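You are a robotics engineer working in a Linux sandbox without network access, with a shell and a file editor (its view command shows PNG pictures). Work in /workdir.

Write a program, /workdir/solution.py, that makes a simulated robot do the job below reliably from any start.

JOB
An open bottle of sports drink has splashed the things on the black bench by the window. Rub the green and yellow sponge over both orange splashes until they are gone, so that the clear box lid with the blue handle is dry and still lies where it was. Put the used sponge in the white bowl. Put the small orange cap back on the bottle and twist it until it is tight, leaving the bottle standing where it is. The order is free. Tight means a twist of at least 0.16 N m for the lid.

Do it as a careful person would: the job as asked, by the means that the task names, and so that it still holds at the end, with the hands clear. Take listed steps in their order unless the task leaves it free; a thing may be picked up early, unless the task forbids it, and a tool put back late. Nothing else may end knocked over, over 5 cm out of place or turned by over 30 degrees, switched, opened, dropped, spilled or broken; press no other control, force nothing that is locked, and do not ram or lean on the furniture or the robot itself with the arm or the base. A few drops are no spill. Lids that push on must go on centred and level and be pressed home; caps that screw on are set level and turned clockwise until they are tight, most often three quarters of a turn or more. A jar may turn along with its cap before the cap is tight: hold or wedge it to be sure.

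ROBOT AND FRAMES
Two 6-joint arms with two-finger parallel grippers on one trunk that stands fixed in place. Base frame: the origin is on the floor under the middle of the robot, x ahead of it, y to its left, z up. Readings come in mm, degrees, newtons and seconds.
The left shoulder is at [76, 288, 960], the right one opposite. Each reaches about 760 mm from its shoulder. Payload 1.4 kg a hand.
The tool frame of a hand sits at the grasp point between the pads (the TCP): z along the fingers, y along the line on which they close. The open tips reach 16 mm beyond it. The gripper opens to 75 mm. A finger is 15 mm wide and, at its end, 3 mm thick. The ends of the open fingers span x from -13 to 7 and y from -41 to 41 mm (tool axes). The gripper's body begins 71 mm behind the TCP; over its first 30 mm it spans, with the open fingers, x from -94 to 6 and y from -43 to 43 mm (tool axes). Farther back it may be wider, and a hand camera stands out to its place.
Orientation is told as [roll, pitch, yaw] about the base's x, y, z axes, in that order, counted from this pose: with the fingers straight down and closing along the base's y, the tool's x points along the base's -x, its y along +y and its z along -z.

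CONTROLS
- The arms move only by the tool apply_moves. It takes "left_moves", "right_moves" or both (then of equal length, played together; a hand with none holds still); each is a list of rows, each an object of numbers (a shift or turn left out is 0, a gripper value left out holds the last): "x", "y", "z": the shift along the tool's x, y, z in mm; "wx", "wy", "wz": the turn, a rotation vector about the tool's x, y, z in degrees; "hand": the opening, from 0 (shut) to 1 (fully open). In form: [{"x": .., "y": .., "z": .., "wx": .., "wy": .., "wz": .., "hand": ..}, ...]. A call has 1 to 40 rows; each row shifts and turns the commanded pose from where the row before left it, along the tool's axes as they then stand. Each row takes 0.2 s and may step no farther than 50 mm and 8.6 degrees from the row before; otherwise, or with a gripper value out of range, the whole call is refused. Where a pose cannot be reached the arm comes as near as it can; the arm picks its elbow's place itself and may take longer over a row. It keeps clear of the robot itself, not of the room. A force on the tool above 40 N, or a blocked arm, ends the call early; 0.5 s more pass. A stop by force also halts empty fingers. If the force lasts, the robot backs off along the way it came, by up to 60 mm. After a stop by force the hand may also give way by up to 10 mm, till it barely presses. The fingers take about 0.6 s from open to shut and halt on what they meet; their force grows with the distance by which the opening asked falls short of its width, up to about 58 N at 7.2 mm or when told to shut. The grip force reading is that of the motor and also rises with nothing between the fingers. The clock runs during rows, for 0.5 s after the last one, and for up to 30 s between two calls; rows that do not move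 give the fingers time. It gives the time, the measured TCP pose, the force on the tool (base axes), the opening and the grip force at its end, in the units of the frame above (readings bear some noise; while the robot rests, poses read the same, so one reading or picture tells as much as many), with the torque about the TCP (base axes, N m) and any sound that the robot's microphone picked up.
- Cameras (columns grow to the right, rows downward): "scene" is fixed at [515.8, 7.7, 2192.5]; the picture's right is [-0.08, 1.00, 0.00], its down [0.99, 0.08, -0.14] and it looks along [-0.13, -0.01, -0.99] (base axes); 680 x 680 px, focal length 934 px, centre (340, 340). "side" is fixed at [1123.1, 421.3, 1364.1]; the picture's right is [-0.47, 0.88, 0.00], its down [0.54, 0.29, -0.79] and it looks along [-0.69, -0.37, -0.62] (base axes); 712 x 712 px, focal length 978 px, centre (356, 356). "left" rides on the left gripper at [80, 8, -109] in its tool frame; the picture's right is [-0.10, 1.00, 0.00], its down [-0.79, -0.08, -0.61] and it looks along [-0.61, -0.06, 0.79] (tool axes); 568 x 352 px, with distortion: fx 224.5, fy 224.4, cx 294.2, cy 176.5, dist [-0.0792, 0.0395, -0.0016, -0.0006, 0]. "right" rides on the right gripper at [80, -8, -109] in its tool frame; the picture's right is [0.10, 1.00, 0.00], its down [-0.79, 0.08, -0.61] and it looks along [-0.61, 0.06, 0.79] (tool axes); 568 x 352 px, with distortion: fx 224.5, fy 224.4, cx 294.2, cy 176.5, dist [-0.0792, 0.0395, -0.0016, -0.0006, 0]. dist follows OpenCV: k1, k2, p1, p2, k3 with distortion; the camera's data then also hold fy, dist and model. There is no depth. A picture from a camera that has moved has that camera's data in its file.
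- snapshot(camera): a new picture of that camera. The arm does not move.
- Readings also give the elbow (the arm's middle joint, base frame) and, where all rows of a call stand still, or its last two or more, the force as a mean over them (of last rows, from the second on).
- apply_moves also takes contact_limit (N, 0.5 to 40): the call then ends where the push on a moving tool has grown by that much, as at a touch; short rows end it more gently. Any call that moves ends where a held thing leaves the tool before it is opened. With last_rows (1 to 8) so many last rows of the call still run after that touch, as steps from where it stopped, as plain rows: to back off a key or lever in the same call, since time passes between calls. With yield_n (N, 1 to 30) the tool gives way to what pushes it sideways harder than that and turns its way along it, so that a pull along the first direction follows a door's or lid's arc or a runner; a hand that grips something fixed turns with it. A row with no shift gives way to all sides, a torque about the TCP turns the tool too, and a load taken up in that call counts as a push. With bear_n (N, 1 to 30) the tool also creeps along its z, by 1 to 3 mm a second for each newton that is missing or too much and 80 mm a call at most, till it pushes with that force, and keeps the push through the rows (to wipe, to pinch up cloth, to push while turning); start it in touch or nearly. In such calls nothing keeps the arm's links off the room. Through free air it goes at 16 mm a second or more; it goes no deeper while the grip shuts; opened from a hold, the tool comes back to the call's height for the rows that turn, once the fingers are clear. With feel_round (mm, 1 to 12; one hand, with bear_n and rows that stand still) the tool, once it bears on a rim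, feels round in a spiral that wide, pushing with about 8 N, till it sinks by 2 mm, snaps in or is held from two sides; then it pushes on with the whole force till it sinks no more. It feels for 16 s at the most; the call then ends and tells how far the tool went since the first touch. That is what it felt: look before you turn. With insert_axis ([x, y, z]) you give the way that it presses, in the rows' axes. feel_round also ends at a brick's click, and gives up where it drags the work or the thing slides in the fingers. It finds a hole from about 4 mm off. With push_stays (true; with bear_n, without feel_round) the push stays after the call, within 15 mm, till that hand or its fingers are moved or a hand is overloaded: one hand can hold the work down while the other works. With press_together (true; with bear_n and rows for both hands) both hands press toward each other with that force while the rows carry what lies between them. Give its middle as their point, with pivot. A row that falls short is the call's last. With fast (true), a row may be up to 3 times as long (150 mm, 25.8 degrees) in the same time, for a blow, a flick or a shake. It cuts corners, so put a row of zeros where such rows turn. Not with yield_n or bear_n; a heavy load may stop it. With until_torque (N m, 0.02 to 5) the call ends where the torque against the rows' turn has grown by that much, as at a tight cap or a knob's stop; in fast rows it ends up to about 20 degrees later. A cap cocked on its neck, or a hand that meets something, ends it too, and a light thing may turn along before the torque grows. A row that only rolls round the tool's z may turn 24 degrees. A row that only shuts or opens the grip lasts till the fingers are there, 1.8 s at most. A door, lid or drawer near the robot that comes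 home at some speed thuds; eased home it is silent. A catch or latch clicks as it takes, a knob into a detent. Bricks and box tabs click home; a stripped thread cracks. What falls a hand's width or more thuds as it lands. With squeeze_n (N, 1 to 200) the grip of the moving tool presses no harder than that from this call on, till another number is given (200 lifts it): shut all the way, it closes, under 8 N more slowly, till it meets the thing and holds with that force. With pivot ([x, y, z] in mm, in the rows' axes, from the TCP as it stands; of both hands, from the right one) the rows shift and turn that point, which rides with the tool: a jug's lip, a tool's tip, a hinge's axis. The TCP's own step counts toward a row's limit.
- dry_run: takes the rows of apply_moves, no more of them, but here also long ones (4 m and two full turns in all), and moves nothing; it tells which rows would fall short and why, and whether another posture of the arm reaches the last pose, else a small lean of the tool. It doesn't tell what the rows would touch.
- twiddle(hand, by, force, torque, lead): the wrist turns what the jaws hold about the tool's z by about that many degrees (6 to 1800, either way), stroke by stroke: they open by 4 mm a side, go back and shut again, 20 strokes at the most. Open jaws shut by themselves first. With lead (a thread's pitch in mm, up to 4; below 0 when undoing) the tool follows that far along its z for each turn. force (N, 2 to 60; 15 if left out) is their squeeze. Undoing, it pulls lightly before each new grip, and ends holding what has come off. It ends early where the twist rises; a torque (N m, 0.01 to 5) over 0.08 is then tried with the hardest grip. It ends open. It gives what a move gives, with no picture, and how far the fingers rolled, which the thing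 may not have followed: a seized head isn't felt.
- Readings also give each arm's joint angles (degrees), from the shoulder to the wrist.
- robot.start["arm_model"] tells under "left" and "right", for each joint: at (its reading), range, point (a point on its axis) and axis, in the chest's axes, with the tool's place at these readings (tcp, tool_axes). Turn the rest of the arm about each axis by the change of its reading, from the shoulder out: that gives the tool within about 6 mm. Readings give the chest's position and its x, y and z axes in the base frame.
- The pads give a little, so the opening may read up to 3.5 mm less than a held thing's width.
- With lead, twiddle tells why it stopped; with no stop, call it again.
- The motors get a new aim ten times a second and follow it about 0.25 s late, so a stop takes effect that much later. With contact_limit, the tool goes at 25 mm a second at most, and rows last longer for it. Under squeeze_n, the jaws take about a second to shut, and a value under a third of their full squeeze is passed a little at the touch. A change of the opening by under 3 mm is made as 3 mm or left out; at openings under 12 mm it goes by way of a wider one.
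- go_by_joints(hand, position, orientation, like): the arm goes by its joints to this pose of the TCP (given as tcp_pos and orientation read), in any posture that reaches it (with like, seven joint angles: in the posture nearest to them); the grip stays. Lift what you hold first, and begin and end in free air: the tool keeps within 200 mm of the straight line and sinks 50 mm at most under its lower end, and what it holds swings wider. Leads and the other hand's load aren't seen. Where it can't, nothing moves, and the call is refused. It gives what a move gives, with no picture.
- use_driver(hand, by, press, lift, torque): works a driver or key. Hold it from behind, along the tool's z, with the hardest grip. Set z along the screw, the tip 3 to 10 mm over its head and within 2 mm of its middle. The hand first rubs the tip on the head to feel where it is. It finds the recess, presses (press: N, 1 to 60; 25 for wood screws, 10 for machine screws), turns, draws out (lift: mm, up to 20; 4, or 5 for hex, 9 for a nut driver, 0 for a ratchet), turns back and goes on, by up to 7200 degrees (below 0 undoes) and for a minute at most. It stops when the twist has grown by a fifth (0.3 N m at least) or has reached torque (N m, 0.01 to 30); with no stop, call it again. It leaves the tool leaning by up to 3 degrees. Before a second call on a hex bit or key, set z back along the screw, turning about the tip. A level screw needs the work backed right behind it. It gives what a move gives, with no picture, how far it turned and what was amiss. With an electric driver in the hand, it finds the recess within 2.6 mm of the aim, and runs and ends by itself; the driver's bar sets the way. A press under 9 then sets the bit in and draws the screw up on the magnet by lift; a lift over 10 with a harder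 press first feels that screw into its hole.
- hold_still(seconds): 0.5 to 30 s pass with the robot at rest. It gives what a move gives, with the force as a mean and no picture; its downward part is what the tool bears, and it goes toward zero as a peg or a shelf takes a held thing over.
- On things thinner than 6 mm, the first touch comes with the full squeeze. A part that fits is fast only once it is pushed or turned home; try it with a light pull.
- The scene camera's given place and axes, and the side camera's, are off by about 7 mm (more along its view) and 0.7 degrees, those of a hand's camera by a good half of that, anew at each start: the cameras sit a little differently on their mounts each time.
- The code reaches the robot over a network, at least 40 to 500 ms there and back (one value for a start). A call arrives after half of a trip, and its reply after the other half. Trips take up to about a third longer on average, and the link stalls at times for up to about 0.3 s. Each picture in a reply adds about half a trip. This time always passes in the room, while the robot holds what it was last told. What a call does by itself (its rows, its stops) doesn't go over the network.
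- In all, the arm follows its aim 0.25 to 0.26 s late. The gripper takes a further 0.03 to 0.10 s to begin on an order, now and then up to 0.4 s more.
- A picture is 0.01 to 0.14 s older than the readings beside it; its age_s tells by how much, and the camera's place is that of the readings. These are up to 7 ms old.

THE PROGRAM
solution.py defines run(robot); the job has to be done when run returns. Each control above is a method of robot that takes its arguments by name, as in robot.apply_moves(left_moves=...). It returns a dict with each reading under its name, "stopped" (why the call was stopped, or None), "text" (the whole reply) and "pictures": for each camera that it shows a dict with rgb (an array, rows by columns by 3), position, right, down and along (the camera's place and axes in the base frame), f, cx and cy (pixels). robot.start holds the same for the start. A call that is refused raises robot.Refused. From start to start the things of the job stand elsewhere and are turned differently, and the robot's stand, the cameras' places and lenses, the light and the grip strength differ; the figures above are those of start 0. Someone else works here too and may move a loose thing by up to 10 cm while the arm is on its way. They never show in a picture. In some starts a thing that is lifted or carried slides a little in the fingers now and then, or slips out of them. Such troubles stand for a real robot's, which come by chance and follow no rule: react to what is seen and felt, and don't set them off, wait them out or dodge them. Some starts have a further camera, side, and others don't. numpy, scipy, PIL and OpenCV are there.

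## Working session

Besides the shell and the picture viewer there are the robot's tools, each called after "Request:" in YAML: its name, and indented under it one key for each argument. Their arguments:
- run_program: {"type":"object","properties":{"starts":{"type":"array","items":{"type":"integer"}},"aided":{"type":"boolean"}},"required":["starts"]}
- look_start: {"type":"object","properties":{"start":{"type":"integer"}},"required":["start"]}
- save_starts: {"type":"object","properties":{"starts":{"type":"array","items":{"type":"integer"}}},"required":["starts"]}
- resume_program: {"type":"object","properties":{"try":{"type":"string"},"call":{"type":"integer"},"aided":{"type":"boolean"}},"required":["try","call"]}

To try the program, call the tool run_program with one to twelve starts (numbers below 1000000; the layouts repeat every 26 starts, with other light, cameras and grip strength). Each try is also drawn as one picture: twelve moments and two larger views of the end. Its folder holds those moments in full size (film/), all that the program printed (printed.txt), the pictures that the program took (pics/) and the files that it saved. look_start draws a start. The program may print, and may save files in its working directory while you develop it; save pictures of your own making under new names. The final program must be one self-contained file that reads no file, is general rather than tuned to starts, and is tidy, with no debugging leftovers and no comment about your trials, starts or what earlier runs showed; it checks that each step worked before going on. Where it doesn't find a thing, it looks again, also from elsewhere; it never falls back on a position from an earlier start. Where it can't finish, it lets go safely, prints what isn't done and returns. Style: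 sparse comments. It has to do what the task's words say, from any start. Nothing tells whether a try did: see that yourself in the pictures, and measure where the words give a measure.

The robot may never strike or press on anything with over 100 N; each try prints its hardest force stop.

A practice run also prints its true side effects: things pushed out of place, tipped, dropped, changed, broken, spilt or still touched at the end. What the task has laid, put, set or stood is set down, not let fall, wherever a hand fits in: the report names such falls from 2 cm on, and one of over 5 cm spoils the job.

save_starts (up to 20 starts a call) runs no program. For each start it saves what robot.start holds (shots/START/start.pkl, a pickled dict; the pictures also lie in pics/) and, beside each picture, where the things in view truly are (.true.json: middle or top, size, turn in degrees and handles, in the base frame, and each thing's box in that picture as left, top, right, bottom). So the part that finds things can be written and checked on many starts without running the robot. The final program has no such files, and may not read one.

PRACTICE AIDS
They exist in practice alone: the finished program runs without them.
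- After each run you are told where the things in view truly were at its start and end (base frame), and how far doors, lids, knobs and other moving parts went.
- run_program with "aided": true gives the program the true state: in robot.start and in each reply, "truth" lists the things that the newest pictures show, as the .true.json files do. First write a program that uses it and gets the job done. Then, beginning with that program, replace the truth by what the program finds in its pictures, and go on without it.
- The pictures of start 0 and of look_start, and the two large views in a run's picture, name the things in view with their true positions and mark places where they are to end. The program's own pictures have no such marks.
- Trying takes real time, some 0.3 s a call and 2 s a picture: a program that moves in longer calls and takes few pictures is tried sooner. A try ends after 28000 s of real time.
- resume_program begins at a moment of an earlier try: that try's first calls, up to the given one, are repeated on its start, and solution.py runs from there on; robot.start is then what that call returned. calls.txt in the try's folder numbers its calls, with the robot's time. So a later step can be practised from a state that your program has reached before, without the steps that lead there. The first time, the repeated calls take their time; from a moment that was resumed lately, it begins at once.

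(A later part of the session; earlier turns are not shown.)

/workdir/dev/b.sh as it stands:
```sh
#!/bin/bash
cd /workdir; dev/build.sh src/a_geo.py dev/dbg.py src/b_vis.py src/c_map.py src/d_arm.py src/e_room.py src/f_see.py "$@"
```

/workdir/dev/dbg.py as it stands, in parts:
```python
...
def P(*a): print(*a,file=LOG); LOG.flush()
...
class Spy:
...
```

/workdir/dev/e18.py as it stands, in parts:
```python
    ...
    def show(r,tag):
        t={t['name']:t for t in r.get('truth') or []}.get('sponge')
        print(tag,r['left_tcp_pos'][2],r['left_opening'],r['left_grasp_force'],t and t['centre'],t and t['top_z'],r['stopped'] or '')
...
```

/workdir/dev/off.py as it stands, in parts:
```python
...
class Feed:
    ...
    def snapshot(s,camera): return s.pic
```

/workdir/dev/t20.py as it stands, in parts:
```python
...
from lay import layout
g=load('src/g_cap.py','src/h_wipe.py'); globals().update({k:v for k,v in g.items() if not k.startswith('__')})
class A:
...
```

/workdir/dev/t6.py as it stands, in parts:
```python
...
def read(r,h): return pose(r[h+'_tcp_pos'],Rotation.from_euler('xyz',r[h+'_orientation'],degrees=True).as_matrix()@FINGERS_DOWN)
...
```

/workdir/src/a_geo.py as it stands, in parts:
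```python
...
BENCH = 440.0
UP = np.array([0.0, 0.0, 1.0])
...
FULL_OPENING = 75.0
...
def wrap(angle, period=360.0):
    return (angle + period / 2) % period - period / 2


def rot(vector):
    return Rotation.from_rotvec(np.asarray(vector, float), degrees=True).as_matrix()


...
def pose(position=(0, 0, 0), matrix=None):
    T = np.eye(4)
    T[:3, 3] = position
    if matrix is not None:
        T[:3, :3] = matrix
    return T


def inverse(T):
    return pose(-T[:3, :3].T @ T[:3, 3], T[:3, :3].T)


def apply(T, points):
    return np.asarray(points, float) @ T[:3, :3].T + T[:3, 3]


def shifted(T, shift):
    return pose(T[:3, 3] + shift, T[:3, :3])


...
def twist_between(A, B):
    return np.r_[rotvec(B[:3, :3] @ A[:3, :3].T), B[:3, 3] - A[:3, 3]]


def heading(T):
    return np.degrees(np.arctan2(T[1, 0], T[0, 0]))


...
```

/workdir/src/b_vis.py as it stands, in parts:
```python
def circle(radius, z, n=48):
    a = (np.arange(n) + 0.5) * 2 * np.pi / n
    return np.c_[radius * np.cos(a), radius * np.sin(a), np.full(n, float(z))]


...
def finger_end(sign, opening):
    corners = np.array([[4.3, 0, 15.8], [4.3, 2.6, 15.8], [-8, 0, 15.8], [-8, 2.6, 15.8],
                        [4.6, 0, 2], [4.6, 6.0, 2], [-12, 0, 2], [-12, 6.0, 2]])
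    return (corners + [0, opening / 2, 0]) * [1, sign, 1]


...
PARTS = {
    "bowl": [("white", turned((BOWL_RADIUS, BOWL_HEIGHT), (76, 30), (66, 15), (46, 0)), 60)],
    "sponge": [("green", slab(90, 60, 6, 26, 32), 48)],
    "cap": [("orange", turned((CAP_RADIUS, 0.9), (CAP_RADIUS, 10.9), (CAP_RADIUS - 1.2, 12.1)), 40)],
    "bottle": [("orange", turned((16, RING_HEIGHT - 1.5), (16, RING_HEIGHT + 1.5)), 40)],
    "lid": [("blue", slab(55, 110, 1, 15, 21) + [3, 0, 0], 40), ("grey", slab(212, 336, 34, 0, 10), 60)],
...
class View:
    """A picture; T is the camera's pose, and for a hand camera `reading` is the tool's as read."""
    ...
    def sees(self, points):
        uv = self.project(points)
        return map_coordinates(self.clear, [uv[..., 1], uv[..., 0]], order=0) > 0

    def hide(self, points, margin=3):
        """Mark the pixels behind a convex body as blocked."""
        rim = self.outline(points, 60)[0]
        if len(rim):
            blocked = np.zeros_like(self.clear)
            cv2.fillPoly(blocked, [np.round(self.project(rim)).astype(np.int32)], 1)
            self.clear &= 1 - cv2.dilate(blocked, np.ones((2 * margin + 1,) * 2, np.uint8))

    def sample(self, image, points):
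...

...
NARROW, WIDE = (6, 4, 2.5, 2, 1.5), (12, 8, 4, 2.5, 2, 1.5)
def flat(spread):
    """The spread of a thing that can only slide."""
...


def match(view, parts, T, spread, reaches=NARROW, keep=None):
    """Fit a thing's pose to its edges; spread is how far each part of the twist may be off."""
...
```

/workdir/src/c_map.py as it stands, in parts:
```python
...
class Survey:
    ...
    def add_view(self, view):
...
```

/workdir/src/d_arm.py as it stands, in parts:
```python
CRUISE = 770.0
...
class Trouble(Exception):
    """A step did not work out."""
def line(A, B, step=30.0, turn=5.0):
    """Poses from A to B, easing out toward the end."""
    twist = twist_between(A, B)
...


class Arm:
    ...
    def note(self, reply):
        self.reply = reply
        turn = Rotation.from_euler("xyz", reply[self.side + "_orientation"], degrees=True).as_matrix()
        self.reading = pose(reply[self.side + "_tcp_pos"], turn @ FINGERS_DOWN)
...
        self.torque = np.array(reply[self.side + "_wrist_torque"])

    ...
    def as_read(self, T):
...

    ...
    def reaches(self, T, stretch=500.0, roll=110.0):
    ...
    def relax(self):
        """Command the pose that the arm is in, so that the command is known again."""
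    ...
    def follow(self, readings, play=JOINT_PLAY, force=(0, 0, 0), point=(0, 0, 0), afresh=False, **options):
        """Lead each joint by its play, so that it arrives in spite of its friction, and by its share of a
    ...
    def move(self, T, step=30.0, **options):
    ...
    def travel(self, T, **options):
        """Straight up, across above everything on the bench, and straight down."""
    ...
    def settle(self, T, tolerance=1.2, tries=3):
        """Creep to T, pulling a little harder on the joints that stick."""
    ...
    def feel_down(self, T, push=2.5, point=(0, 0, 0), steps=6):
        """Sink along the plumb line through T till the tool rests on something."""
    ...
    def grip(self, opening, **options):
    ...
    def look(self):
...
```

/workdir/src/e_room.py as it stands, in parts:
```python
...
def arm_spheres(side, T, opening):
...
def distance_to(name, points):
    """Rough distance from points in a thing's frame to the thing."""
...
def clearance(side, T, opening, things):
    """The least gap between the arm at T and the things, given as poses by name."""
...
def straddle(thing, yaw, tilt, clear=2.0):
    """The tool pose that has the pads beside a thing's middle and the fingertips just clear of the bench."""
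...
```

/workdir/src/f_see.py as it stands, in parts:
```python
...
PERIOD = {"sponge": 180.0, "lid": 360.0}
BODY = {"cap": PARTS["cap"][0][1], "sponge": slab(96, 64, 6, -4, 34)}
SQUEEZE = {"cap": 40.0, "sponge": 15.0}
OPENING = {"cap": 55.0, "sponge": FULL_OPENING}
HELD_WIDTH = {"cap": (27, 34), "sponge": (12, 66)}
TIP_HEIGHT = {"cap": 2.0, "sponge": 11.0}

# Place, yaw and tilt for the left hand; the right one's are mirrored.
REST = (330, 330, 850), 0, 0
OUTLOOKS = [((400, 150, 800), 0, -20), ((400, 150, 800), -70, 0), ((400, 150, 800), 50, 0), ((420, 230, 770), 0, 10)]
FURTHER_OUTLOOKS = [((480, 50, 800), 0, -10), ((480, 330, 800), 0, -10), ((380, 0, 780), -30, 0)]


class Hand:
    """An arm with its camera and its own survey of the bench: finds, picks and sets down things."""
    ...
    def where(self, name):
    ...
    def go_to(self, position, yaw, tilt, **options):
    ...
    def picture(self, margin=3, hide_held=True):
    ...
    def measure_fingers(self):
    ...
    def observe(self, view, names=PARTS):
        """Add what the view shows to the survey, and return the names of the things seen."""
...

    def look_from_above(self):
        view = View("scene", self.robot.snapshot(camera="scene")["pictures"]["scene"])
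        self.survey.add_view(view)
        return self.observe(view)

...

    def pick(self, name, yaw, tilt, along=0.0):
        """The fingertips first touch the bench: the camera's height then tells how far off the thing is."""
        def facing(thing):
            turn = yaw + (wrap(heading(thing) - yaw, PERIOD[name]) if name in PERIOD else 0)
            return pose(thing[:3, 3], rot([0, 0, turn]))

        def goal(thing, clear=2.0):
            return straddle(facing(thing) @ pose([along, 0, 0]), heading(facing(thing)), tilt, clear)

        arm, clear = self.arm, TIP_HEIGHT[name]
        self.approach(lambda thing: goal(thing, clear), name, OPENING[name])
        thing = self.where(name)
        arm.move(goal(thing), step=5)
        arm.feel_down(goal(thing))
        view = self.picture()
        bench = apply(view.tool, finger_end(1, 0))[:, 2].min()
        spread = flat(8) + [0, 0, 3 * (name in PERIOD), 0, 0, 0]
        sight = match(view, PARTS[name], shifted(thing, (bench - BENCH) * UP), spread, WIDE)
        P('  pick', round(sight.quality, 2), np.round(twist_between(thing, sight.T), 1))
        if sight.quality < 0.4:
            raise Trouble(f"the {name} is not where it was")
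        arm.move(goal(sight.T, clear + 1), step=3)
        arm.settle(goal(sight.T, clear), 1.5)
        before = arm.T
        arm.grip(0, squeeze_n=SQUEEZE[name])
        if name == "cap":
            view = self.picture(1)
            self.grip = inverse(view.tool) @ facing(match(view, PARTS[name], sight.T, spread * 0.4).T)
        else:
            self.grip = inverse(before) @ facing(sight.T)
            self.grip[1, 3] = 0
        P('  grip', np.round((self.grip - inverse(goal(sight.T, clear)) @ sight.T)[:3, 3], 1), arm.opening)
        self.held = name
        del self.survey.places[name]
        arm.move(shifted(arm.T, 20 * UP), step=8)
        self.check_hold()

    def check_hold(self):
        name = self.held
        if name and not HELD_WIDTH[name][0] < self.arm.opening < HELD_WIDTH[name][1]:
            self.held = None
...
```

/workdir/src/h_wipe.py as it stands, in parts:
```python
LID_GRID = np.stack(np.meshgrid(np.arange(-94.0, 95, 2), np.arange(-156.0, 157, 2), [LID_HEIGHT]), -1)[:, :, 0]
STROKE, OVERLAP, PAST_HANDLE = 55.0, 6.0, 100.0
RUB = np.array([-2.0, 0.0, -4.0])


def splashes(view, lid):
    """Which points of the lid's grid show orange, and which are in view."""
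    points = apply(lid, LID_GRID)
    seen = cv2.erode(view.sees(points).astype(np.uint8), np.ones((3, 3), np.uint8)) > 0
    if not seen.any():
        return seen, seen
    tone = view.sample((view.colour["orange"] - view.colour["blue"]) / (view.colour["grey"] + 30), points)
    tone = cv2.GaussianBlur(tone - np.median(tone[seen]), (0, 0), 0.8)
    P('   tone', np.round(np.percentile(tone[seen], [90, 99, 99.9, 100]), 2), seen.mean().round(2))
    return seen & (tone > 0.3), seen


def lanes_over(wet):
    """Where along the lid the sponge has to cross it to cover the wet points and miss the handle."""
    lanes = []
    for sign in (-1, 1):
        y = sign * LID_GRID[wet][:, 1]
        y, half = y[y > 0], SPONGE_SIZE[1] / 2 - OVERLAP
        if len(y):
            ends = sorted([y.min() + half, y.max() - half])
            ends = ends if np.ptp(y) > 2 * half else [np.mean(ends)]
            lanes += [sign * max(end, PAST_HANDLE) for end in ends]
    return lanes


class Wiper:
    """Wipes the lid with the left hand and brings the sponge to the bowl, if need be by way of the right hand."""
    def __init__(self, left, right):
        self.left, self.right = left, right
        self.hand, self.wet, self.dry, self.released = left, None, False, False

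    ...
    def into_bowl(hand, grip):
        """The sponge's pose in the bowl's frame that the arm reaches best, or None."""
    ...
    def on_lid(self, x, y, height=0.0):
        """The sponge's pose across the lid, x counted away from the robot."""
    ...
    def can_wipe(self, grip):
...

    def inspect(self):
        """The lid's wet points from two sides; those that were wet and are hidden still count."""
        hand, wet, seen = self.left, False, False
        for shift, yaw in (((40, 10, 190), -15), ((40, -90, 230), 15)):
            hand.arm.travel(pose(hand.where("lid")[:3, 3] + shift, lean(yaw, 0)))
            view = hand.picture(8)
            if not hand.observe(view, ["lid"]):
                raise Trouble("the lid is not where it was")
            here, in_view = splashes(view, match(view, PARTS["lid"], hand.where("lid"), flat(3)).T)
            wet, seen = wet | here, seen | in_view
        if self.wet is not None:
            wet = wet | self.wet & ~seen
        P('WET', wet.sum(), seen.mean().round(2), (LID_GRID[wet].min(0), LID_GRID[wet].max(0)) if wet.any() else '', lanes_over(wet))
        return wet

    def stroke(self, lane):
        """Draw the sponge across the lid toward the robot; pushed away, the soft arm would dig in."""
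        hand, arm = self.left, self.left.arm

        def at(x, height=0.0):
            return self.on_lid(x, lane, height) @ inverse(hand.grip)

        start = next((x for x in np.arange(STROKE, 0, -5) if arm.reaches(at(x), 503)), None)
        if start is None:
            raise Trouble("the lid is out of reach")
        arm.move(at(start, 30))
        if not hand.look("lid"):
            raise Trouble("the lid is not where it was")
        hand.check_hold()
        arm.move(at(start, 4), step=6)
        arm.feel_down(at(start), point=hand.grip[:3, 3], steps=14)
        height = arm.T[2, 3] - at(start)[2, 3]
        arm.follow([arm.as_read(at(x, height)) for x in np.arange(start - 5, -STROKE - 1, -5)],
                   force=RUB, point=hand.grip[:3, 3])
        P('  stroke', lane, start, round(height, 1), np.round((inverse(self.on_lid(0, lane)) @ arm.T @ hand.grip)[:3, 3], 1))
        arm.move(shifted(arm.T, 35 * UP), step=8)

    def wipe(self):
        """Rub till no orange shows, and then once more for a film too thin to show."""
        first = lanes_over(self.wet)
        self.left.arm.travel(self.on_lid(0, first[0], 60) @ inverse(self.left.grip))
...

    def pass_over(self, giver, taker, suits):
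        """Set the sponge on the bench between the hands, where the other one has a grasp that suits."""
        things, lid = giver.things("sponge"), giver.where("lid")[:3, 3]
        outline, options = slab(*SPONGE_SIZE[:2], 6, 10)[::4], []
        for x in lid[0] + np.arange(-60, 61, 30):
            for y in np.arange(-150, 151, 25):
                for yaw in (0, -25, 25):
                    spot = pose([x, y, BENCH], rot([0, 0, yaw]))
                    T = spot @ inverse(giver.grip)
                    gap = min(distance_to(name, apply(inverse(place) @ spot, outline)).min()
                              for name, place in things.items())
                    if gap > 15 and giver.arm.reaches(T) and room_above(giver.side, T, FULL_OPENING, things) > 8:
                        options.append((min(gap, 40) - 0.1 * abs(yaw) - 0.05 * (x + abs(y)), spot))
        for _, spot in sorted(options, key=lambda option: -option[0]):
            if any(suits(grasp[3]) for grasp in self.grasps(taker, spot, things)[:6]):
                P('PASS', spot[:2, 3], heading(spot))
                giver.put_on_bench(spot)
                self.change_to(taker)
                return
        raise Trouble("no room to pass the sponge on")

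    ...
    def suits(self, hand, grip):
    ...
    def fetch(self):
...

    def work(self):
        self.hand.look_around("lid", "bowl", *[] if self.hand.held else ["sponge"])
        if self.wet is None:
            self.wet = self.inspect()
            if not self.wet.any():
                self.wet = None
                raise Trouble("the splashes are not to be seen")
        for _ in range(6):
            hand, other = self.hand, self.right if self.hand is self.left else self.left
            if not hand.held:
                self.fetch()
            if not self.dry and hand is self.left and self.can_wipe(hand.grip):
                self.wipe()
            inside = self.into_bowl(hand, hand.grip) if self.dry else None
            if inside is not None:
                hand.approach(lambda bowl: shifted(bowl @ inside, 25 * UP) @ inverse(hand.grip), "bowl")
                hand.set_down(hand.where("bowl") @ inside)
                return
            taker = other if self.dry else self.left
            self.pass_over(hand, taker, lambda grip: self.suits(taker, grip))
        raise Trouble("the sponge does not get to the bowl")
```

```bash
cd /workdir; python - <<'EOF'
s=open('src/f_see.py').read()
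s=s.replace('''SQUEEZE = {"cap": 40.0, "sponge": 15.0}
OPENING = {"cap": 55.0, "sponge": FULL_OPENING}
HELD_WIDTH = {"cap": (27, 34), "sponge": (12, 66)}
TIP_HEIGHT = {"cap": 2.0, "sponge": 11.0}
''','''OPENING = {"cap": 55.0, "sponge": FULL_OPENING}
TIP_HEIGHT = {"cap": 2.0, "sponge": 10.0}
CAP_SQUEEZE = 40.0
SPONGE_PINCH = 42.0  # pinched much thinner, foam squirts out of the fingers
''')
a=s.index('    def look_from_above'); b=s.index('    def pick(')
s=s[:a]+'''    def picture_from_above(self):
        view = View("scene", self.robot.snapshot(camera="scene")["pictures"]["scene"])
        self.survey.add_view(view)
        centres, radii = arm_spheres(self.side, self.arm.T, self.arm.opening)
        for part in (slice(None, -7), slice(-7, None)):
            view.hide((centres[part, None] + radii[part, None, None] * circle(1, 0, 8)).reshape(-1, 3), 2)
        if self.held:
            view.hide(apply(self.arm.T @ self.grip, BODY[self.held]))
        return view

    def calibrate(self):
        self.go_to((430, 250, 830), 0, 25)
        for opening in (FULL_OPENING, 30):
            self.arm.grip(opening)
            self.measure_fingers()
        self.arm.grip(FULL_OPENING)
        for outlook in OUTLOOKS[:4]:
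            self.go_to(*outlook)
            self.look()

    def look_around(self, *needed):
        """Look the bench over, and from one place after another while a needed thing is missing."""
        if not self.survey.views:
            self.calibrate()
        seen = self.look() | self.observe(self.picture_from_above())
        for outlook in OUTLOOKS:
            if seen.issuperset(needed):
                return
            self.go_to(*outlook)
            seen |= self.look() | self.observe(self.picture_from_above())
        for name in set(needed) - seen:
            self.survey.places.pop(name, None)

    def confirm(self, *needed):
        """Make sure that nothing has been moved, and that the needed things are in sight."""
        before = self.things()
        self.check_hold()
        seen = self.look(*before)
        moved = any(np.linalg.norm((self.where(name) - T)[:2, 3]) > 20 for name, T in before.items())
        if moved or not seen.issuperset(needed):
            raise Trouble("things are not where they were")

'''+'''    def pick(self, name, yaw, tilt, along=0.0):
        """The fingertips first touch the bench: the camera's height then tells how far off the thing is."""
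        def facing(thing):
            turn = yaw + (wrap(heading(thing) - yaw, PERIOD[name]) if name in PERIOD else 0)
            return pose(thing[:3, 3], rot([0, 0, turn]))

        def goal(thing, clear=2.0):
            return straddle(facing(thing) @ pose([along, 0, 0]), heading(facing(thing)), tilt, clear)

        arm, clear = self.arm, TIP_HEIGHT[name]
        arm.travel(goal(self.where(name), clear + 100), opening=OPENING[name])
        self.confirm()
        arm.move(goal(self.where(name), clear + 30))
        self.confirm(name)
        thing = self.where(name)
        arm.move(goal(thing), step=5)
        arm.feel_down(goal(thing))
        view = self.picture()
        thing = shifted(thing, (apply(view.tool, finger_end(1, 0))[:, 2].min() - BENCH) * UP)
        sight = match(view, PARTS[name], thing, flat(8), WIDE)
        P('  pick', round(sight.quality, 2), np.round(twist_between(self.where(name), sight.T), 1))
        if sight.quality < 0.4:
            raise Trouble(f"the {name} is not where it was")
        thing = sight.T if name == "cap" else thing
        arm.move(goal(thing, clear + 1), step=3)
        arm.settle(goal(thing, clear), 1.5)
        if name == "cap":
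            arm.grip(0, squeeze_n=CAP_SQUEEZE)
            view = self.picture(1)
            self.grip = inverse(view.tool) @ facing(match(view, PARTS[name], thing, flat(3.2)).T)
        else:
            self.grip = inverse(arm.T) @ facing(thing)
            self.grip[1, 3] = 0
            arm.grip(SPONGE_PINCH, squeeze_n=200)
        P('  grip', np.round((self.grip - inverse(goal(thing, clear)) @ thing)[:3, 3], 1), arm.opening)
        self.held = name
        del self.survey.places[name]
        arm.move(shifted(arm.T, 20 * UP), step=8)
        self.check_hold()

    def holds(self, name):
        return 27 < self.arm.opening < 34 if name == "cap" else self.arm.squeeze > 1.5

    def check_hold(self):
        name = self.held
        if name and not self.holds(name):
            self.held = None
            raise Trouble(f"the {name} is not in the fingers")

    def carry(self, spot):
        """Bring the held thing to a pose by the lowest way that is clear."""
        arm, goal, things = self.arm, spot @ inverse(self.grip), self.things()
        start = arm.T

        def clear(T):
            body = apply(T @ self.grip, BODY[self.held][::3])
            return (arm.reaches(T, 508, 115) and clearance(self.side, T, arm.opening, things) > 10
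                    and all(distance_to(name, apply(inverse(place), body)).min() > 8 for name, place in things.items()))

        for rise in range(0, 150, 15):
            height = max(start[2, 3], goal[2, 3]) + rise
            ends = [shifted(T, (height - T[2, 3]) * UP) for T in (start, goal)]
            if all(clear(T) for T in line(*ends, 25, 10)):
                for T in ends:
                    arm.move(T)
                    self.check_hold()
                return arm.move(goal)
        arm.travel(goal)

    def set_down(self, spot):
        """From above the spot, lower the held thing till it rests, let go and rise."""
        arm, T = self.arm, spot @ inverse(self.grip)
        self.check_hold()
        arm.move(shifted(T, 4 * UP), step=5)
        arm.feel_down(T, point=self.grip[:3, 3], steps=14)
        name, self.held = self.held, None
        arm.follow([arm.reading] * 2, afresh=True)
        arm.grip(OPENING[name])
        arm.move(shifted(arm.T, 55 * UP), step=8)

    def put_on_bench(self, spot):
        self.carry(shifted(spot, 25 * UP))
        self.confirm()
        self.set_down(spot)

    def recover(self):
        """After trouble: keep what is still held, else open the fingers, and rise clear of the work."""
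        arm = self.arm
        arm.note(self.robot.hold_still(seconds=0.5))
        arm.relax()
        if not (self.held and self.holds(self.held)):
            self.held = None
            arm.grip(max(arm.opening, OPENING["cap"]) if arm.opening < 38 else FULL_OPENING)
        if arm.T[2, 3] < CRUISE:
            arm.move(shifted(arm.T, 40 * UP), step=8)
'''
s=s.replace('''OUTLOOKS = [((400, 150, 800), 0, -20), ((400, 150, 800), -70, 0), ((400, 150, 800), 50, 0), ((420, 230, 770), 0, 10)]
FURTHER_OUTLOOKS = [((480, 50, 800), 0, -10), ((480, 330, 800), 0, -10), ((380, 0, 780), -30, 0)]
''','''OUTLOOKS = [((400, 150, 800), 0, -20), ((400, 150, 800), -70, 0), ((400, 150, 800), 50, 0), ((420, 230, 770), 0, 10),
            ((460, 50, 800), 0, -10), ((460, 330, 800), 0, -10), ((380, 0, 780), -30, 0)]
''')
open('src/f_see.py','w').write(s)

s=open('src/d_arm.py').read()
s=s.replace('''        self.opening = reply[self.side + "_opening"]
        self.force = np.array(reply[self.side + "_contact_force"])
''','''        self.opening, self.squeeze = reply[self.side + "_opening"], reply[self.side + "_grasp_force"]
''')
open('src/d_arm.py','w').write(s)

s=open('src/h_wipe.py').read()
a=s.index('def splashes'); b=s.index('def lanes_over')
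s=s[:a]+'''def splashes(view, lid):
    """Which points of the lid's grid show orange, and which are in view and free of glare."""
    points = apply(lid, LID_GRID)
    seen, grey = view.sees(points), view.sample(view.colour["grey"], points)
    if not seen.any():
        return seen, seen
    usual = np.median(grey[seen])
    tone = view.sample(view.colour["orange"] - view.colour["blue"], points)
    tone = cv2.GaussianBlur(tone - np.median(tone[seen]), (0, 0), 0.8) / (usual + 30)
    seen = cv2.erode((seen & (grey < 235)).astype(np.uint8), np.ones((5, 5), np.uint8)) > 0
    P('   tone', view.name, np.round(np.percentile(tone[seen], [90, 99, 99.9, 100]), 2) if seen.any() else '', seen.mean().round(2), usual.round())
    return seen & (tone > 0.3) & (abs(LID_GRID[..., 1]) > 66), seen


'''+s[b:]
a=s.index('    def inspect'); b=s.index('    def pass_over')
s=s[:a]+'''    def inspect(self):
        """Note which points of the lid are wet; those that were wet and are hidden still count."""
        hand, wet, seen = self.left, False, False
        views = hand.picture(8), hand.picture_from_above()
        if not set.union(*[hand.observe(view, ["lid"]) for view in views]):
            raise Trouble("the lid is not where it was")
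        for view in views:
            here, in_view = splashes(view, match(view, PARTS["lid"], hand.where("lid"), flat(2)).T)
            wet, seen = wet | here, seen | in_view
        hidden = self.wet & ~seen
        self.wet = wet | hidden if hidden.sum() > 25 else wet
        P('WET', wet.sum(), hidden.sum(), seen.mean().round(2), (LID_GRID[wet].min(0), LID_GRID[wet].max(0)) if wet.any() else '', lanes_over(self.wet))

    def stroke(self, lane):
        """Draw the sponge across the lid toward the robot; pushed away, the soft arm would dig in."""
        hand, arm = self.left, self.left.arm

        def at(x, height=0.0):
            return self.on_lid(x, lane, height) @ inverse(hand.grip)

        start = next((x for x in np.arange(STROKE, 0, -5) if arm.reaches(at(x), 503)), None)
        if start is None:
            raise Trouble("the lid is out of reach")
        arm.move(at(start, 25))
        hand.confirm()
        arm.move(at(start, 4), step=6)
        arm.feel_down(at(start), point=hand.grip[:3, 3], steps=14)
        height = arm.T[2, 3] - at(start)[2, 3]
        arm.follow([arm.as_read(at(x, height)) for x in np.arange(start - 5, -STROKE - 1, -5)],
                   force=RUB, point=hand.grip[:3, 3])
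        P('  stroke', lane, start, round(height, 1), np.round((inverse(self.on_lid(0, lane)) @ arm.T @ hand.grip)[:3, 3], 1))
        arm.move(shifted(arm.T, 28 * UP), step=8)

    def wipe(self):
        """Rub till no orange shows, each lane twice for the sake of a film too thin to show."""
        hand, lanes = self.left, lanes_over(self.wet)
        for count in range(6):
            hand.carry(self.on_lid(-25, (20, 50)[count % 2] * -np.sign(lanes[0]), 35))
            self.inspect()
            if not self.wet.any():
                return
            lanes = lanes_over(self.wet)
            for lane in lanes * 2:
                self.stroke(lane)

'''+s[b:]
s=s.replace('''self.hand, self.wet, self.dry, self.released = left, None, False, False''','''self.hand, self.wet, self.wiped = left, np.zeros(LID_GRID.shape[:2], bool), False''').replace('self.dry','self.wiped')
s=s.replace('RUB = np.array([-2.0, 0.0, -4.0])','RUB = np.array([-1.5, 0.0, -3.0])')
a=s.index('    def work')
s=s[:a]+'''    def work(self):
        self.hand.look_around("lid", "bowl", *[] if self.hand.held else ["sponge"])
        for outlook in OUTLOOKS:
            if not self.wiped and not self.wet.any():
                self.left.go_to(*outlook)
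                self.inspect()
        if not self.wiped and not self.wet.any():
            raise Trouble("the splashes are not to be seen")
        for _ in range(6):
            hand, other = self.hand, self.right if self.hand is self.left else self.left
            if not hand.held:
                self.fetch()
            if not self.wiped and hand is self.left and self.can_wipe(hand.grip):
                self.wipe()
                self.wiped = True
            inside = self.into_bowl(hand, hand.grip) if self.wiped else None
            if inside is not None:
                hand.carry(shifted(hand.where("bowl") @ inside, 60 * UP))
                hand.confirm("bowl")
                hand.set_down(hand.where("bowl") @ inside)
                return
            taker = other if self.wiped else self.left
            self.pass_over(hand, taker, lambda grip: self.suits(taker, grip))
        raise Trouble("the sponge does not get to the bowl")
'''
open('src/h_wipe.py','w').write(s)
EOF
cat > dev/e17.py <<'EOF'
def run(robot):
    robot=Spy(robot); l,r=Hand(robot,'left'),Hand(robot,'right'); robot.arms=[l.arm,r.arm]; robot.watch=['sponge','box lid','plastic bowl']
    r.go_to(*REST)
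    W=Wiper(l,r)
    for k in range(3):
        try: W.work(); break
        except Trouble as t: P('TROUBLE',t); print('trouble:',t); W.hand.recover()
    W.hand.picture(); W.hand.go_to(*REST); robot.snapshot(camera='scene')
EOF
dev/b.sh src/h_wipe.py dev/e17.py
```

```text
1160 solution.py
```

Request:
run_program:
  starts: [0,18,20,42]
  aided: true

```text
start 0: the program ran to its end; ended at 248 s after 152 calls; force stops 0; side effects: none; picture: runs/030_start0/film.png
truly, at the start (base frame, mm): sponge middle [398.0, 100.0, 456.0]; plastic bowl middle [446.0, -58.0, 463.0], turned 85.0 degrees; orange sports drink bottle middle [400.0, -244.0, 546.0], turned -19.0 degrees; lid middle [530.0, -200.0, 447.0], turned 90.0 degrees
truly, at the end (base frame, mm): sponge middle [435.0, -46.0, 466.0]; plastic bowl middle [442.0, -54.0, 463.0], turned 85.0 degrees; orange sports drink bottle middle [400.0, -244.0, 546.0], turned -19.0 degrees; bench box carry handle middle [483.0, 330.0, 458.0], turned to -0.0 degrees (shut 0.0, open 92.0); box lid middle [470.0, 330.0, 447.0], turned 90.0 degrees
truly, parts that move: bench box carry handle turns from 0 (shut) to 92 (open) degrees: -0 at the start, -0 to -0 on the way, -0 at the end; bench box left latch turns from 0 (shut) to 150 (open) degrees: 148 at the start, 148 to 148 on the way, 148 at the end

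start 18: the program ran to its end; ended at 651 s after 379 calls; force stops 0; side effects: none; picture: runs/030_start18/film.png
truly, at the start (base frame, mm): sponge middle [392.0, 75.0, 456.0]; plastic bowl middle [537.0, -63.0, 463.0], turned 87.0 degrees; orange sports drink bottle middle [450.0, -250.0, 546.0], turned 146.0 degrees
truly, at the end (base frame, mm): sponge middle [542.0, -65.0, 464.0]; plastic bowl middle [540.0, -65.0, 463.0], turned 87.0 degrees; orange sports drink bottle middle [450.0, -250.0, 546.0], turned 146.0 degrees; bench box carry handle middle [481.0, 330.0, 458.0], turned to -0.0 degrees (shut 0.0, open 92.0); box lid middle [468.0, 330.0, 447.0], turned 90.0 degrees
truly, parts that move: bench box carry handle turns from 0 (shut) to 92 (open) degrees: -0 at the start, -0 to -0 on the way, -0 at the end; bench box left latch turns from 0 (shut) to 150 (open) degrees: 148 at the start, 148 to 148 on the way, 148 at the end
trouble: the lid is not where it was
trouble: things are not where they were

start 20: the program ran to its end; ended at 638 s after 331 calls; force stops 0; side effects: sponge is still touched; picture: runs/030_start20/film.png
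truly, at the start (base frame, mm): sponge middle [488.0, 95.0, 456.0]; plastic bowl middle [519.0, -69.0, 463.0], turned -177.0 degrees; orange sports drink bottle middle [493.0, -288.0, 546.0], turned -12.0 degrees
truly, at the end (base frame, mm): sponge middle [340.0, 330.0, 831.0]; plastic bowl middle [519.0, -69.0, 463.0], turned -177.0 degrees; orange sports drink bottle middle [493.0, -288.0, 546.0], turned -12.0 degrees; bench box carry handle middle [531.0, 330.0, 458.0], turned to -0.0 degrees (shut 0.0, open 92.0); box lid middle [518.0, 330.0, 447.0], turned 90.0 degrees
truly, parts that move: bench box carry handle turns from 0 (shut) to 92 (open) degrees: -0 at the start, -0 to -0 on the way, -0 at the end; bench box left latch turns from 0 (shut) to 150 (open) degrees: 148 at the start, 148 to 148 on the way, 148 at the end
trouble: the lid is not where it was
trouble: the lid is not where it was
trouble: things are not where they were

start 42: the program ran to its end; ended at 216 s after 129 calls; force stops 0; side effects: none; picture: runs/030_start42/film.png
truly, at the start (base frame, mm): sponge middle [395.0, 55.0, 456.0]; plastic bowl middle [435.0, -116.0, 463.0], turned 12.0 degrees; orange sports drink bottle middle [437.0, -364.0, 546.0], turned -129.0 degrees; lid middle [530.0, -250.0, 447.0], turned 90.0 degrees
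truly, at the end (base frame, mm): sponge middle [423.0, -105.0, 467.0]; plastic bowl middle [431.0, -113.0, 463.0], turned 11.0 degrees; orange sports drink bottle middle [437.0, -364.0, 546.0], turned -129.0 degrees; bench box carry handle middle [483.0, 280.0, 458.0], turned to -0.0 degrees (shut 0.0, open 92.0); box lid middle [470.0, 280.0, 447.0], turned 90.0 degrees
truly, parts that move: bench box carry handle turns from 0 (shut) to 92 (open) degrees: -0 at the start, -0 to -0 on the way, -0 at the end; bench box right latch turns from 0 (shut) to 150 (open) degrees: 148 at the start, 148 to 148 on the way, 148 at the end; bench box left latch turns from 0 (shut) to 150 (open) degrees: 148 at the start, 148 to 148 on the way, 148 at the end
trouble: the lid is not where it was
```

```bash
cd /workdir; for s in 0 18 20 42; do echo == $s; grep "WET\|TROUBLE\|stroke\|NEW\|grasp\|PASS\|pick\|tone" runs/030_start$s/log.txt | tail -n +5 | cut -c1-150 | sed 's/array//g;s/np.float64//g' | awk '/stroke/{printf "%s|", substr($0,10); next} {print}' | head -44; done
```

```text
== 0
  NEW PLACE lid [472. 337. 430.]
   tone left [0.07 1.24 1.29 1.29] 0.77 94.0
   tone scene [0.02 0.03 0.04 0.06] 0.56 97.0
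WET 921 0 0.89 (([ -64., -132.,   13.]), ([ 64., -76.,  13.])) [(-100.0), (-108.0)]
grasp left [10. 20.  0.] 20 16
  NEW PLACE cap [ 525. -204.  439.]
  pick 0.87 [-0.   0.  -0.  -3.  -2.3  1. ]
   tone left [0.55 1.11 1.15 1.15] 0.6 93.0
   tone scene [0.54 1.33 1.37 1.39] 0.67 101.0
WET 1188 0 0.83 (([ -62., -132.,   13.]), ([ 66., -72.,  13.])) [-100.0, (-108.0)]
-100.0 55.0 -3.2 [-51.6   0.2  -0.5]|-108.0 55.0 -2.5 [-54.1   0.6   0.1]|-100.0 55.0 -1.0 [-55.    0.7   0.4]|-108.0 55.0 -1.8 [-56.1   1.1   0.4]|   tone left [0.05 0.19 0.36 0.37] 0.59 91.0
   tone scene [0.03 0.25 0.29 0.3 ] 0.7 100.0
WET 34 0 0.84 (([  -6., -132.,   13.]), ([   8., -124.,   13.])) [(-128.0)]
-128.0 55.0 -1.0 [-56.7   2.1   1. ]|-128.0 55.0 -1.1 [-58.5   3.3   1.2]|   tone left [0.05 0.07 0.23 0.26] 0.59 91.0
   tone scene [0.03 0.27 0.3  0.31] 0.68 100.0
WET 3 0 0.83 (([ 36., 102.,  13.]), ([ 36., 106.,  13.])) [(104.0)]
104.0 55.0 -1.2 [-57.1   1.2   0.7]|104.0 55.0 1.4 [-61.    0.6   2.1]|   tone left [0.06 0.07 0.08 0.1 ] 0.56 86.0
   tone scene [0.02 0.25 0.29 0.29] 0.69 99.0
WET 0 0 0.82  []
== 18
  NEW PLACE lid [470. 327. 431.]
   tone left [0.33 1.24 1.28 1.28] 0.74 107.0
   tone scene [0.08 1.21 1.25 1.25] 0.98 106.0
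WET 1183 0 0.99 (([ -64., -134.,   13.]), ([ 66., -70.,  13.])) [-100.0, (-110.0)]
grasp left [286.  40. -12.] 20 17
  pick 0.83 [-0.  -0.  -0.  -3.6 11.  -1.9]
TROUBLE the lid is not where it was
   tone left [0.42 0.97 1.03 1.04] 0.64 111.0
   tone scene [0.71 1.2  1.22 1.23] 0.57 109.0
WET 1249 0 0.83 (([ -64., -156.,   13.]), ([ 94., 156.,  13.])) [-100.0, (-132.0), (149.0)]
-100.0 55.0 -1.3 [-60.7  -0.1  -4.4]|-132.0 55.0 -0.7 [-61.2   0.7  -3.7]|149.0 55.0 -0.1 [-59.1  -3.6  -1.7]|-100.0 55.0 -0.9 [-62.8   1.   -3.9]|-132.0 55.0 0.9 [-63.    2.5  -3.4]|149.0 55.0 1.2 [-61.2  -4.5  -1.6]|   tone left [0.05 0.1  0.37 0.47] 0.63 107.0
   tone scene [0.06 0.12 0.28 0.31] 0.65 106.0
WET 21 0 0.85 (([  58., -156.,   13.]), ([ 94., 132.,  13.])) [(-150.0), (128.0)]
-150.0 55.0 0.7 [-61.1   1.3  -2.5]|128.0 55.0 -0.2 [-59.5  -4.7  -2.8]|-150.0 55.0 0.5 [-60.4   1.4  -2.2]|128.0 55.0 -0.5 [-59.   -3.4  -2.6]|   tone left [0.05 0.07 0.28 0.4 ] 0.63 114.0
   tone scene [0.06 0.3  0.34 0.35] 0.58 106.0
WET 109 0 0.83 (([  58., -156.,   13.]), ([ 94., 156.,  13.])) [(-153.0), (112.0), (132.0)]
-153.0 55.0 -0.8 [-59.3   0.6  -2.6]|112.0 55.0 -0.8 [-59.   -5.   -2.8]|132.0 55.0 2.3 [-62.3  -5.4  -1.8]|-153.0 55.0 1.1 [-59.5   0.6  -2.3]|112.0 55.0 0.6 [-62.2  -5.9  -2.2]|132.0 55.0 0.4 [-58.2  -3.9  -2.2]|   tone left [0.06 0.09 0.38 0.44] 0.62 110.0
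   tone scene [0.06 0.12 0.31 0.34] 0.64 106.0
WET 28 8 0.83 (([  62., -156.,   13.]), ([ 94., 142.,  13.])) [(-150.0), (131.0)]
-150.0 55.0 2.3 [-60.1  -1.   -1.6]|131.0 55.0 1.6 [-60.8  -3.9  -1.5]|-150.0 55.0 0.5 [-57.   -0.1  -1.6]|131.0 55.0 2.0 [-61.5  -4.7  -0.7]|   tone left [0.05 0.15 0.41 0.51] 0.63 115.0
   tone scene [0.06 0.3  0.35 0.36] 0.57 106.0
WET 118 0 0.82 (([  58., -156.,   13.]), ([ 94., 156.,  13.])) [(-149.0), (108.0), (132.0)]
-149.0 55.0 1.1 [-59.3  -1.3  -1.8]|108.0 55.0 1.4 [-58.6  -4.3  -1.7]|132.0 55.0 1.7 [-61.   -5.5  -1.3]|-149.0 55.0 -0.1 [-57.5  -1.5  -1.6]|108.0 55.0 2.4 [-62.9  -4.6  -1.4]|132.0 55.0 1.9 [-57.   -5.1  -1.3]|   tone left [0.06 0.08 0.3  0.39] 0.63 100.0
   tone scene [0.06 0.11 0.29 0.31] 0.64 106.0
WET 13 11 0.84 (([  60., -156.,   13.]), ([ 94., 136.,  13.])) [(-152.0), (131.0)]
-152.0 55.0 3.5 [-61.8   0.1  -0.3]|131.0 55.0 2.0 [-60.2  -5.4  -0.8]|-152.0 55.0 2.7 [-57.   -1.4  -1. ]|131.0 55.0 2.3 [-57.8  -5.2  -0.5]|TROUBLE things are not where they were
== 20
  NEW PLACE bottle [ 480. -289.  446.]
   tone left [0.34 1.22 1.27 1.27] 0.62 82.0
   tone scene [0.82 1.36 1.39 1.41] 0.57 84.0
WET 1173 0 0.92 (([ -64., -134.,   13.]), ([ 64., -72.,  13.])) [-100.0, (-110.0)]
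grasp left [346.  40.   0.] 14 11
  pick 0.48 [ 0.  -0.  -0.  -8.1  2.1 -0.3]
TROUBLE the lid is not where it was
TROUBLE the lid is not where it was
   tone left [0.44 1.   1.06 1.07] 0.64 92.0
   tone scene [0.51 1.35 1.39 1.39] 0.68 84.0
WET 1347 0 0.88 (([ -62., -156.,   13.]), ([ 94., 156.,  13.])) [-100.0, (-132.0), (150.0)]
-100.0 55.0 -2.3 [-54.9   1.4  -2.2]|-132.0 55.0 -1.9 [-53.8   1.8  -2. ]|150.0 55.0 -2.3 [-52.7  -0.4  -2.3]|-100.0 55.0 -3.1 [-51.5   1.9  -2.2]|-132.0 55.0 -2.3 [-52.8   2.2  -1.6]|150.0 55.0 -2.1 [-52.3  -0.3  -1.8]|   tone left [0.04 0.19 0.41 0.49] 0.63 86.0
   tone scene [0.02 0.04 0.05 0.12] 0.73 83.0
WET 22 0 0.9 (([  88., -156.,   13.]), ([ 94., 156.,  13.])) [(-150.0), (154.0)]
-150.0 55.0 -1.9 [-51.9   2.9  -1.3]|154.0 55.0 -2.0 [-52.1  -0.2  -1.7]|-150.0 55.0 -2.1 [-53.5   3.6  -0.8]|154.0 55.0 3.2 [-58.2  -2.4  -0.6]|   tone left [0.05 0.3  0.51 0.58] 0.64 88.0
   tone scene [0.03 0.04 0.1  0.18] 0.69 83.0
WET 78 0 0.88 (([  86., -156.,   13.]), ([ 94., 156.,  13.])) [(-100.0), (-132.0), (149.0)]
-100.0 55.0 -2.5 [-52.    3.1  -1.1]|-132.0 55.0 0.1 [-56.    4.9  -0.7]|149.0 55.0 2.7 [-57.   -0.1  -0.3]|-100.0 55.0 -2.7 [-52.6   4.8  -1.1]|-132.0 55.0 -0.9 [-54.4   5.3  -0.4]|149.0 55.0 2.9 [-56.2   1.3  -0.3]|   tone left [0.04 0.2  0.41 0.47] 0.63 80.0
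   tone scene [0.02 0.04 0.05 0.23] 0.74 83.0
WET 21 0 0.9 (([  88., -156.,   13.]), ([ 94., 156.,  13.])) [(-149.0), (155.0)]
-149.0 55.0 -0.0 [-55.8   7.2   0.5]|155.0 55.0 2.9 [-55.8   2.1  -0.1]|-149.0 55.0 -0.7 [-54.8   7.    0.1]|155.0 55.0 2.8 [-55.9   3.4  -0.2]|   tone left [0.05 0.23 0.44 0.52] 0.64 86.0
   tone scene [0.02 0.04 0.05 0.11] 0.69 83.0
WET 38 0 0.89 (([  88., -156.,   13.]), ([ 94., 156.,  13.])) [(-147.0), (152.0)]
-147.0 55.0 -0.4 [-55.2   8.3   0.4]|152.0 55.0 2.8 [-55.6   4.1   0.2]|-147.0 55.0 1.2 [-57.6  10.3   1. ]|152.0 55.0 3.5 [-58.6   4.4   0.9]|   tone left [0.04 0.17 0.39 0.46] 0.63 89.0
   tone scene [0.03 0.04 0.06 0.22] 0.74 83.0
WET 14 0 0.9 (([  90., -156.,   13.]), ([  94., -146.,   13.])) [(-151.0)]
-151.0 55.0 0.1 [-57.7  10.3   1.6]|-151.0 55.0 1.4 [-60.7  11.4   2.2]|TROUBLE things are not where they were
== 42
  NEW PLACE bottle [ 438. -358.  444.]
   tone left [0.28 1.17 1.21 1.22] 0.79 94.0
   tone scene [0.33 1.31 1.35 1.36] 0.76 84.0
WET 1175 0 0.97 (([ -64., -134.,   13.]), ([ 64., -72.,  13.])) [-100.0, (-110.0)]
grasp left [17. 30.  0.] 20 15
  pick 0.78 [-0.   0.   0.  -5.2 -2.8  1.4]
TROUBLE the lid is not where it was
   tone left [0.57 1.1  1.15 1.16] 0.59 105.0
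   tone scene [0.93 1.27 1.3  1.3 ] 0.48 90.0
WET 1189 0 0.75 (([ -64., -156.,   13.]), ([ 94., 156.,  13.])) [-100.0, (-132.0), (154.0)]
-100.0 55.0 -4.0 [-50.8  -0.9  -2. ]|-132.0 55.0 -1.6 [-55.7  -0.1  -1.4]|154.0 55.0 -2.2 [-57.2  -1.   -1.6]|-100.0 55.0 -1.6 [-58.9  -0.   -0.9]|-132.0 55.0 -2.6 [-58.5  -0.7  -1.1]|154.0 55.0 -1.7 [-60.   -2.1  -1.4]|   tone left [0.05 0.08 0.21 0.3 ] 0.58 94.0
   tone scene [0.04 0.07 0.1  0.22] 0.59 86.0
WET 0 0 0.77  []
```

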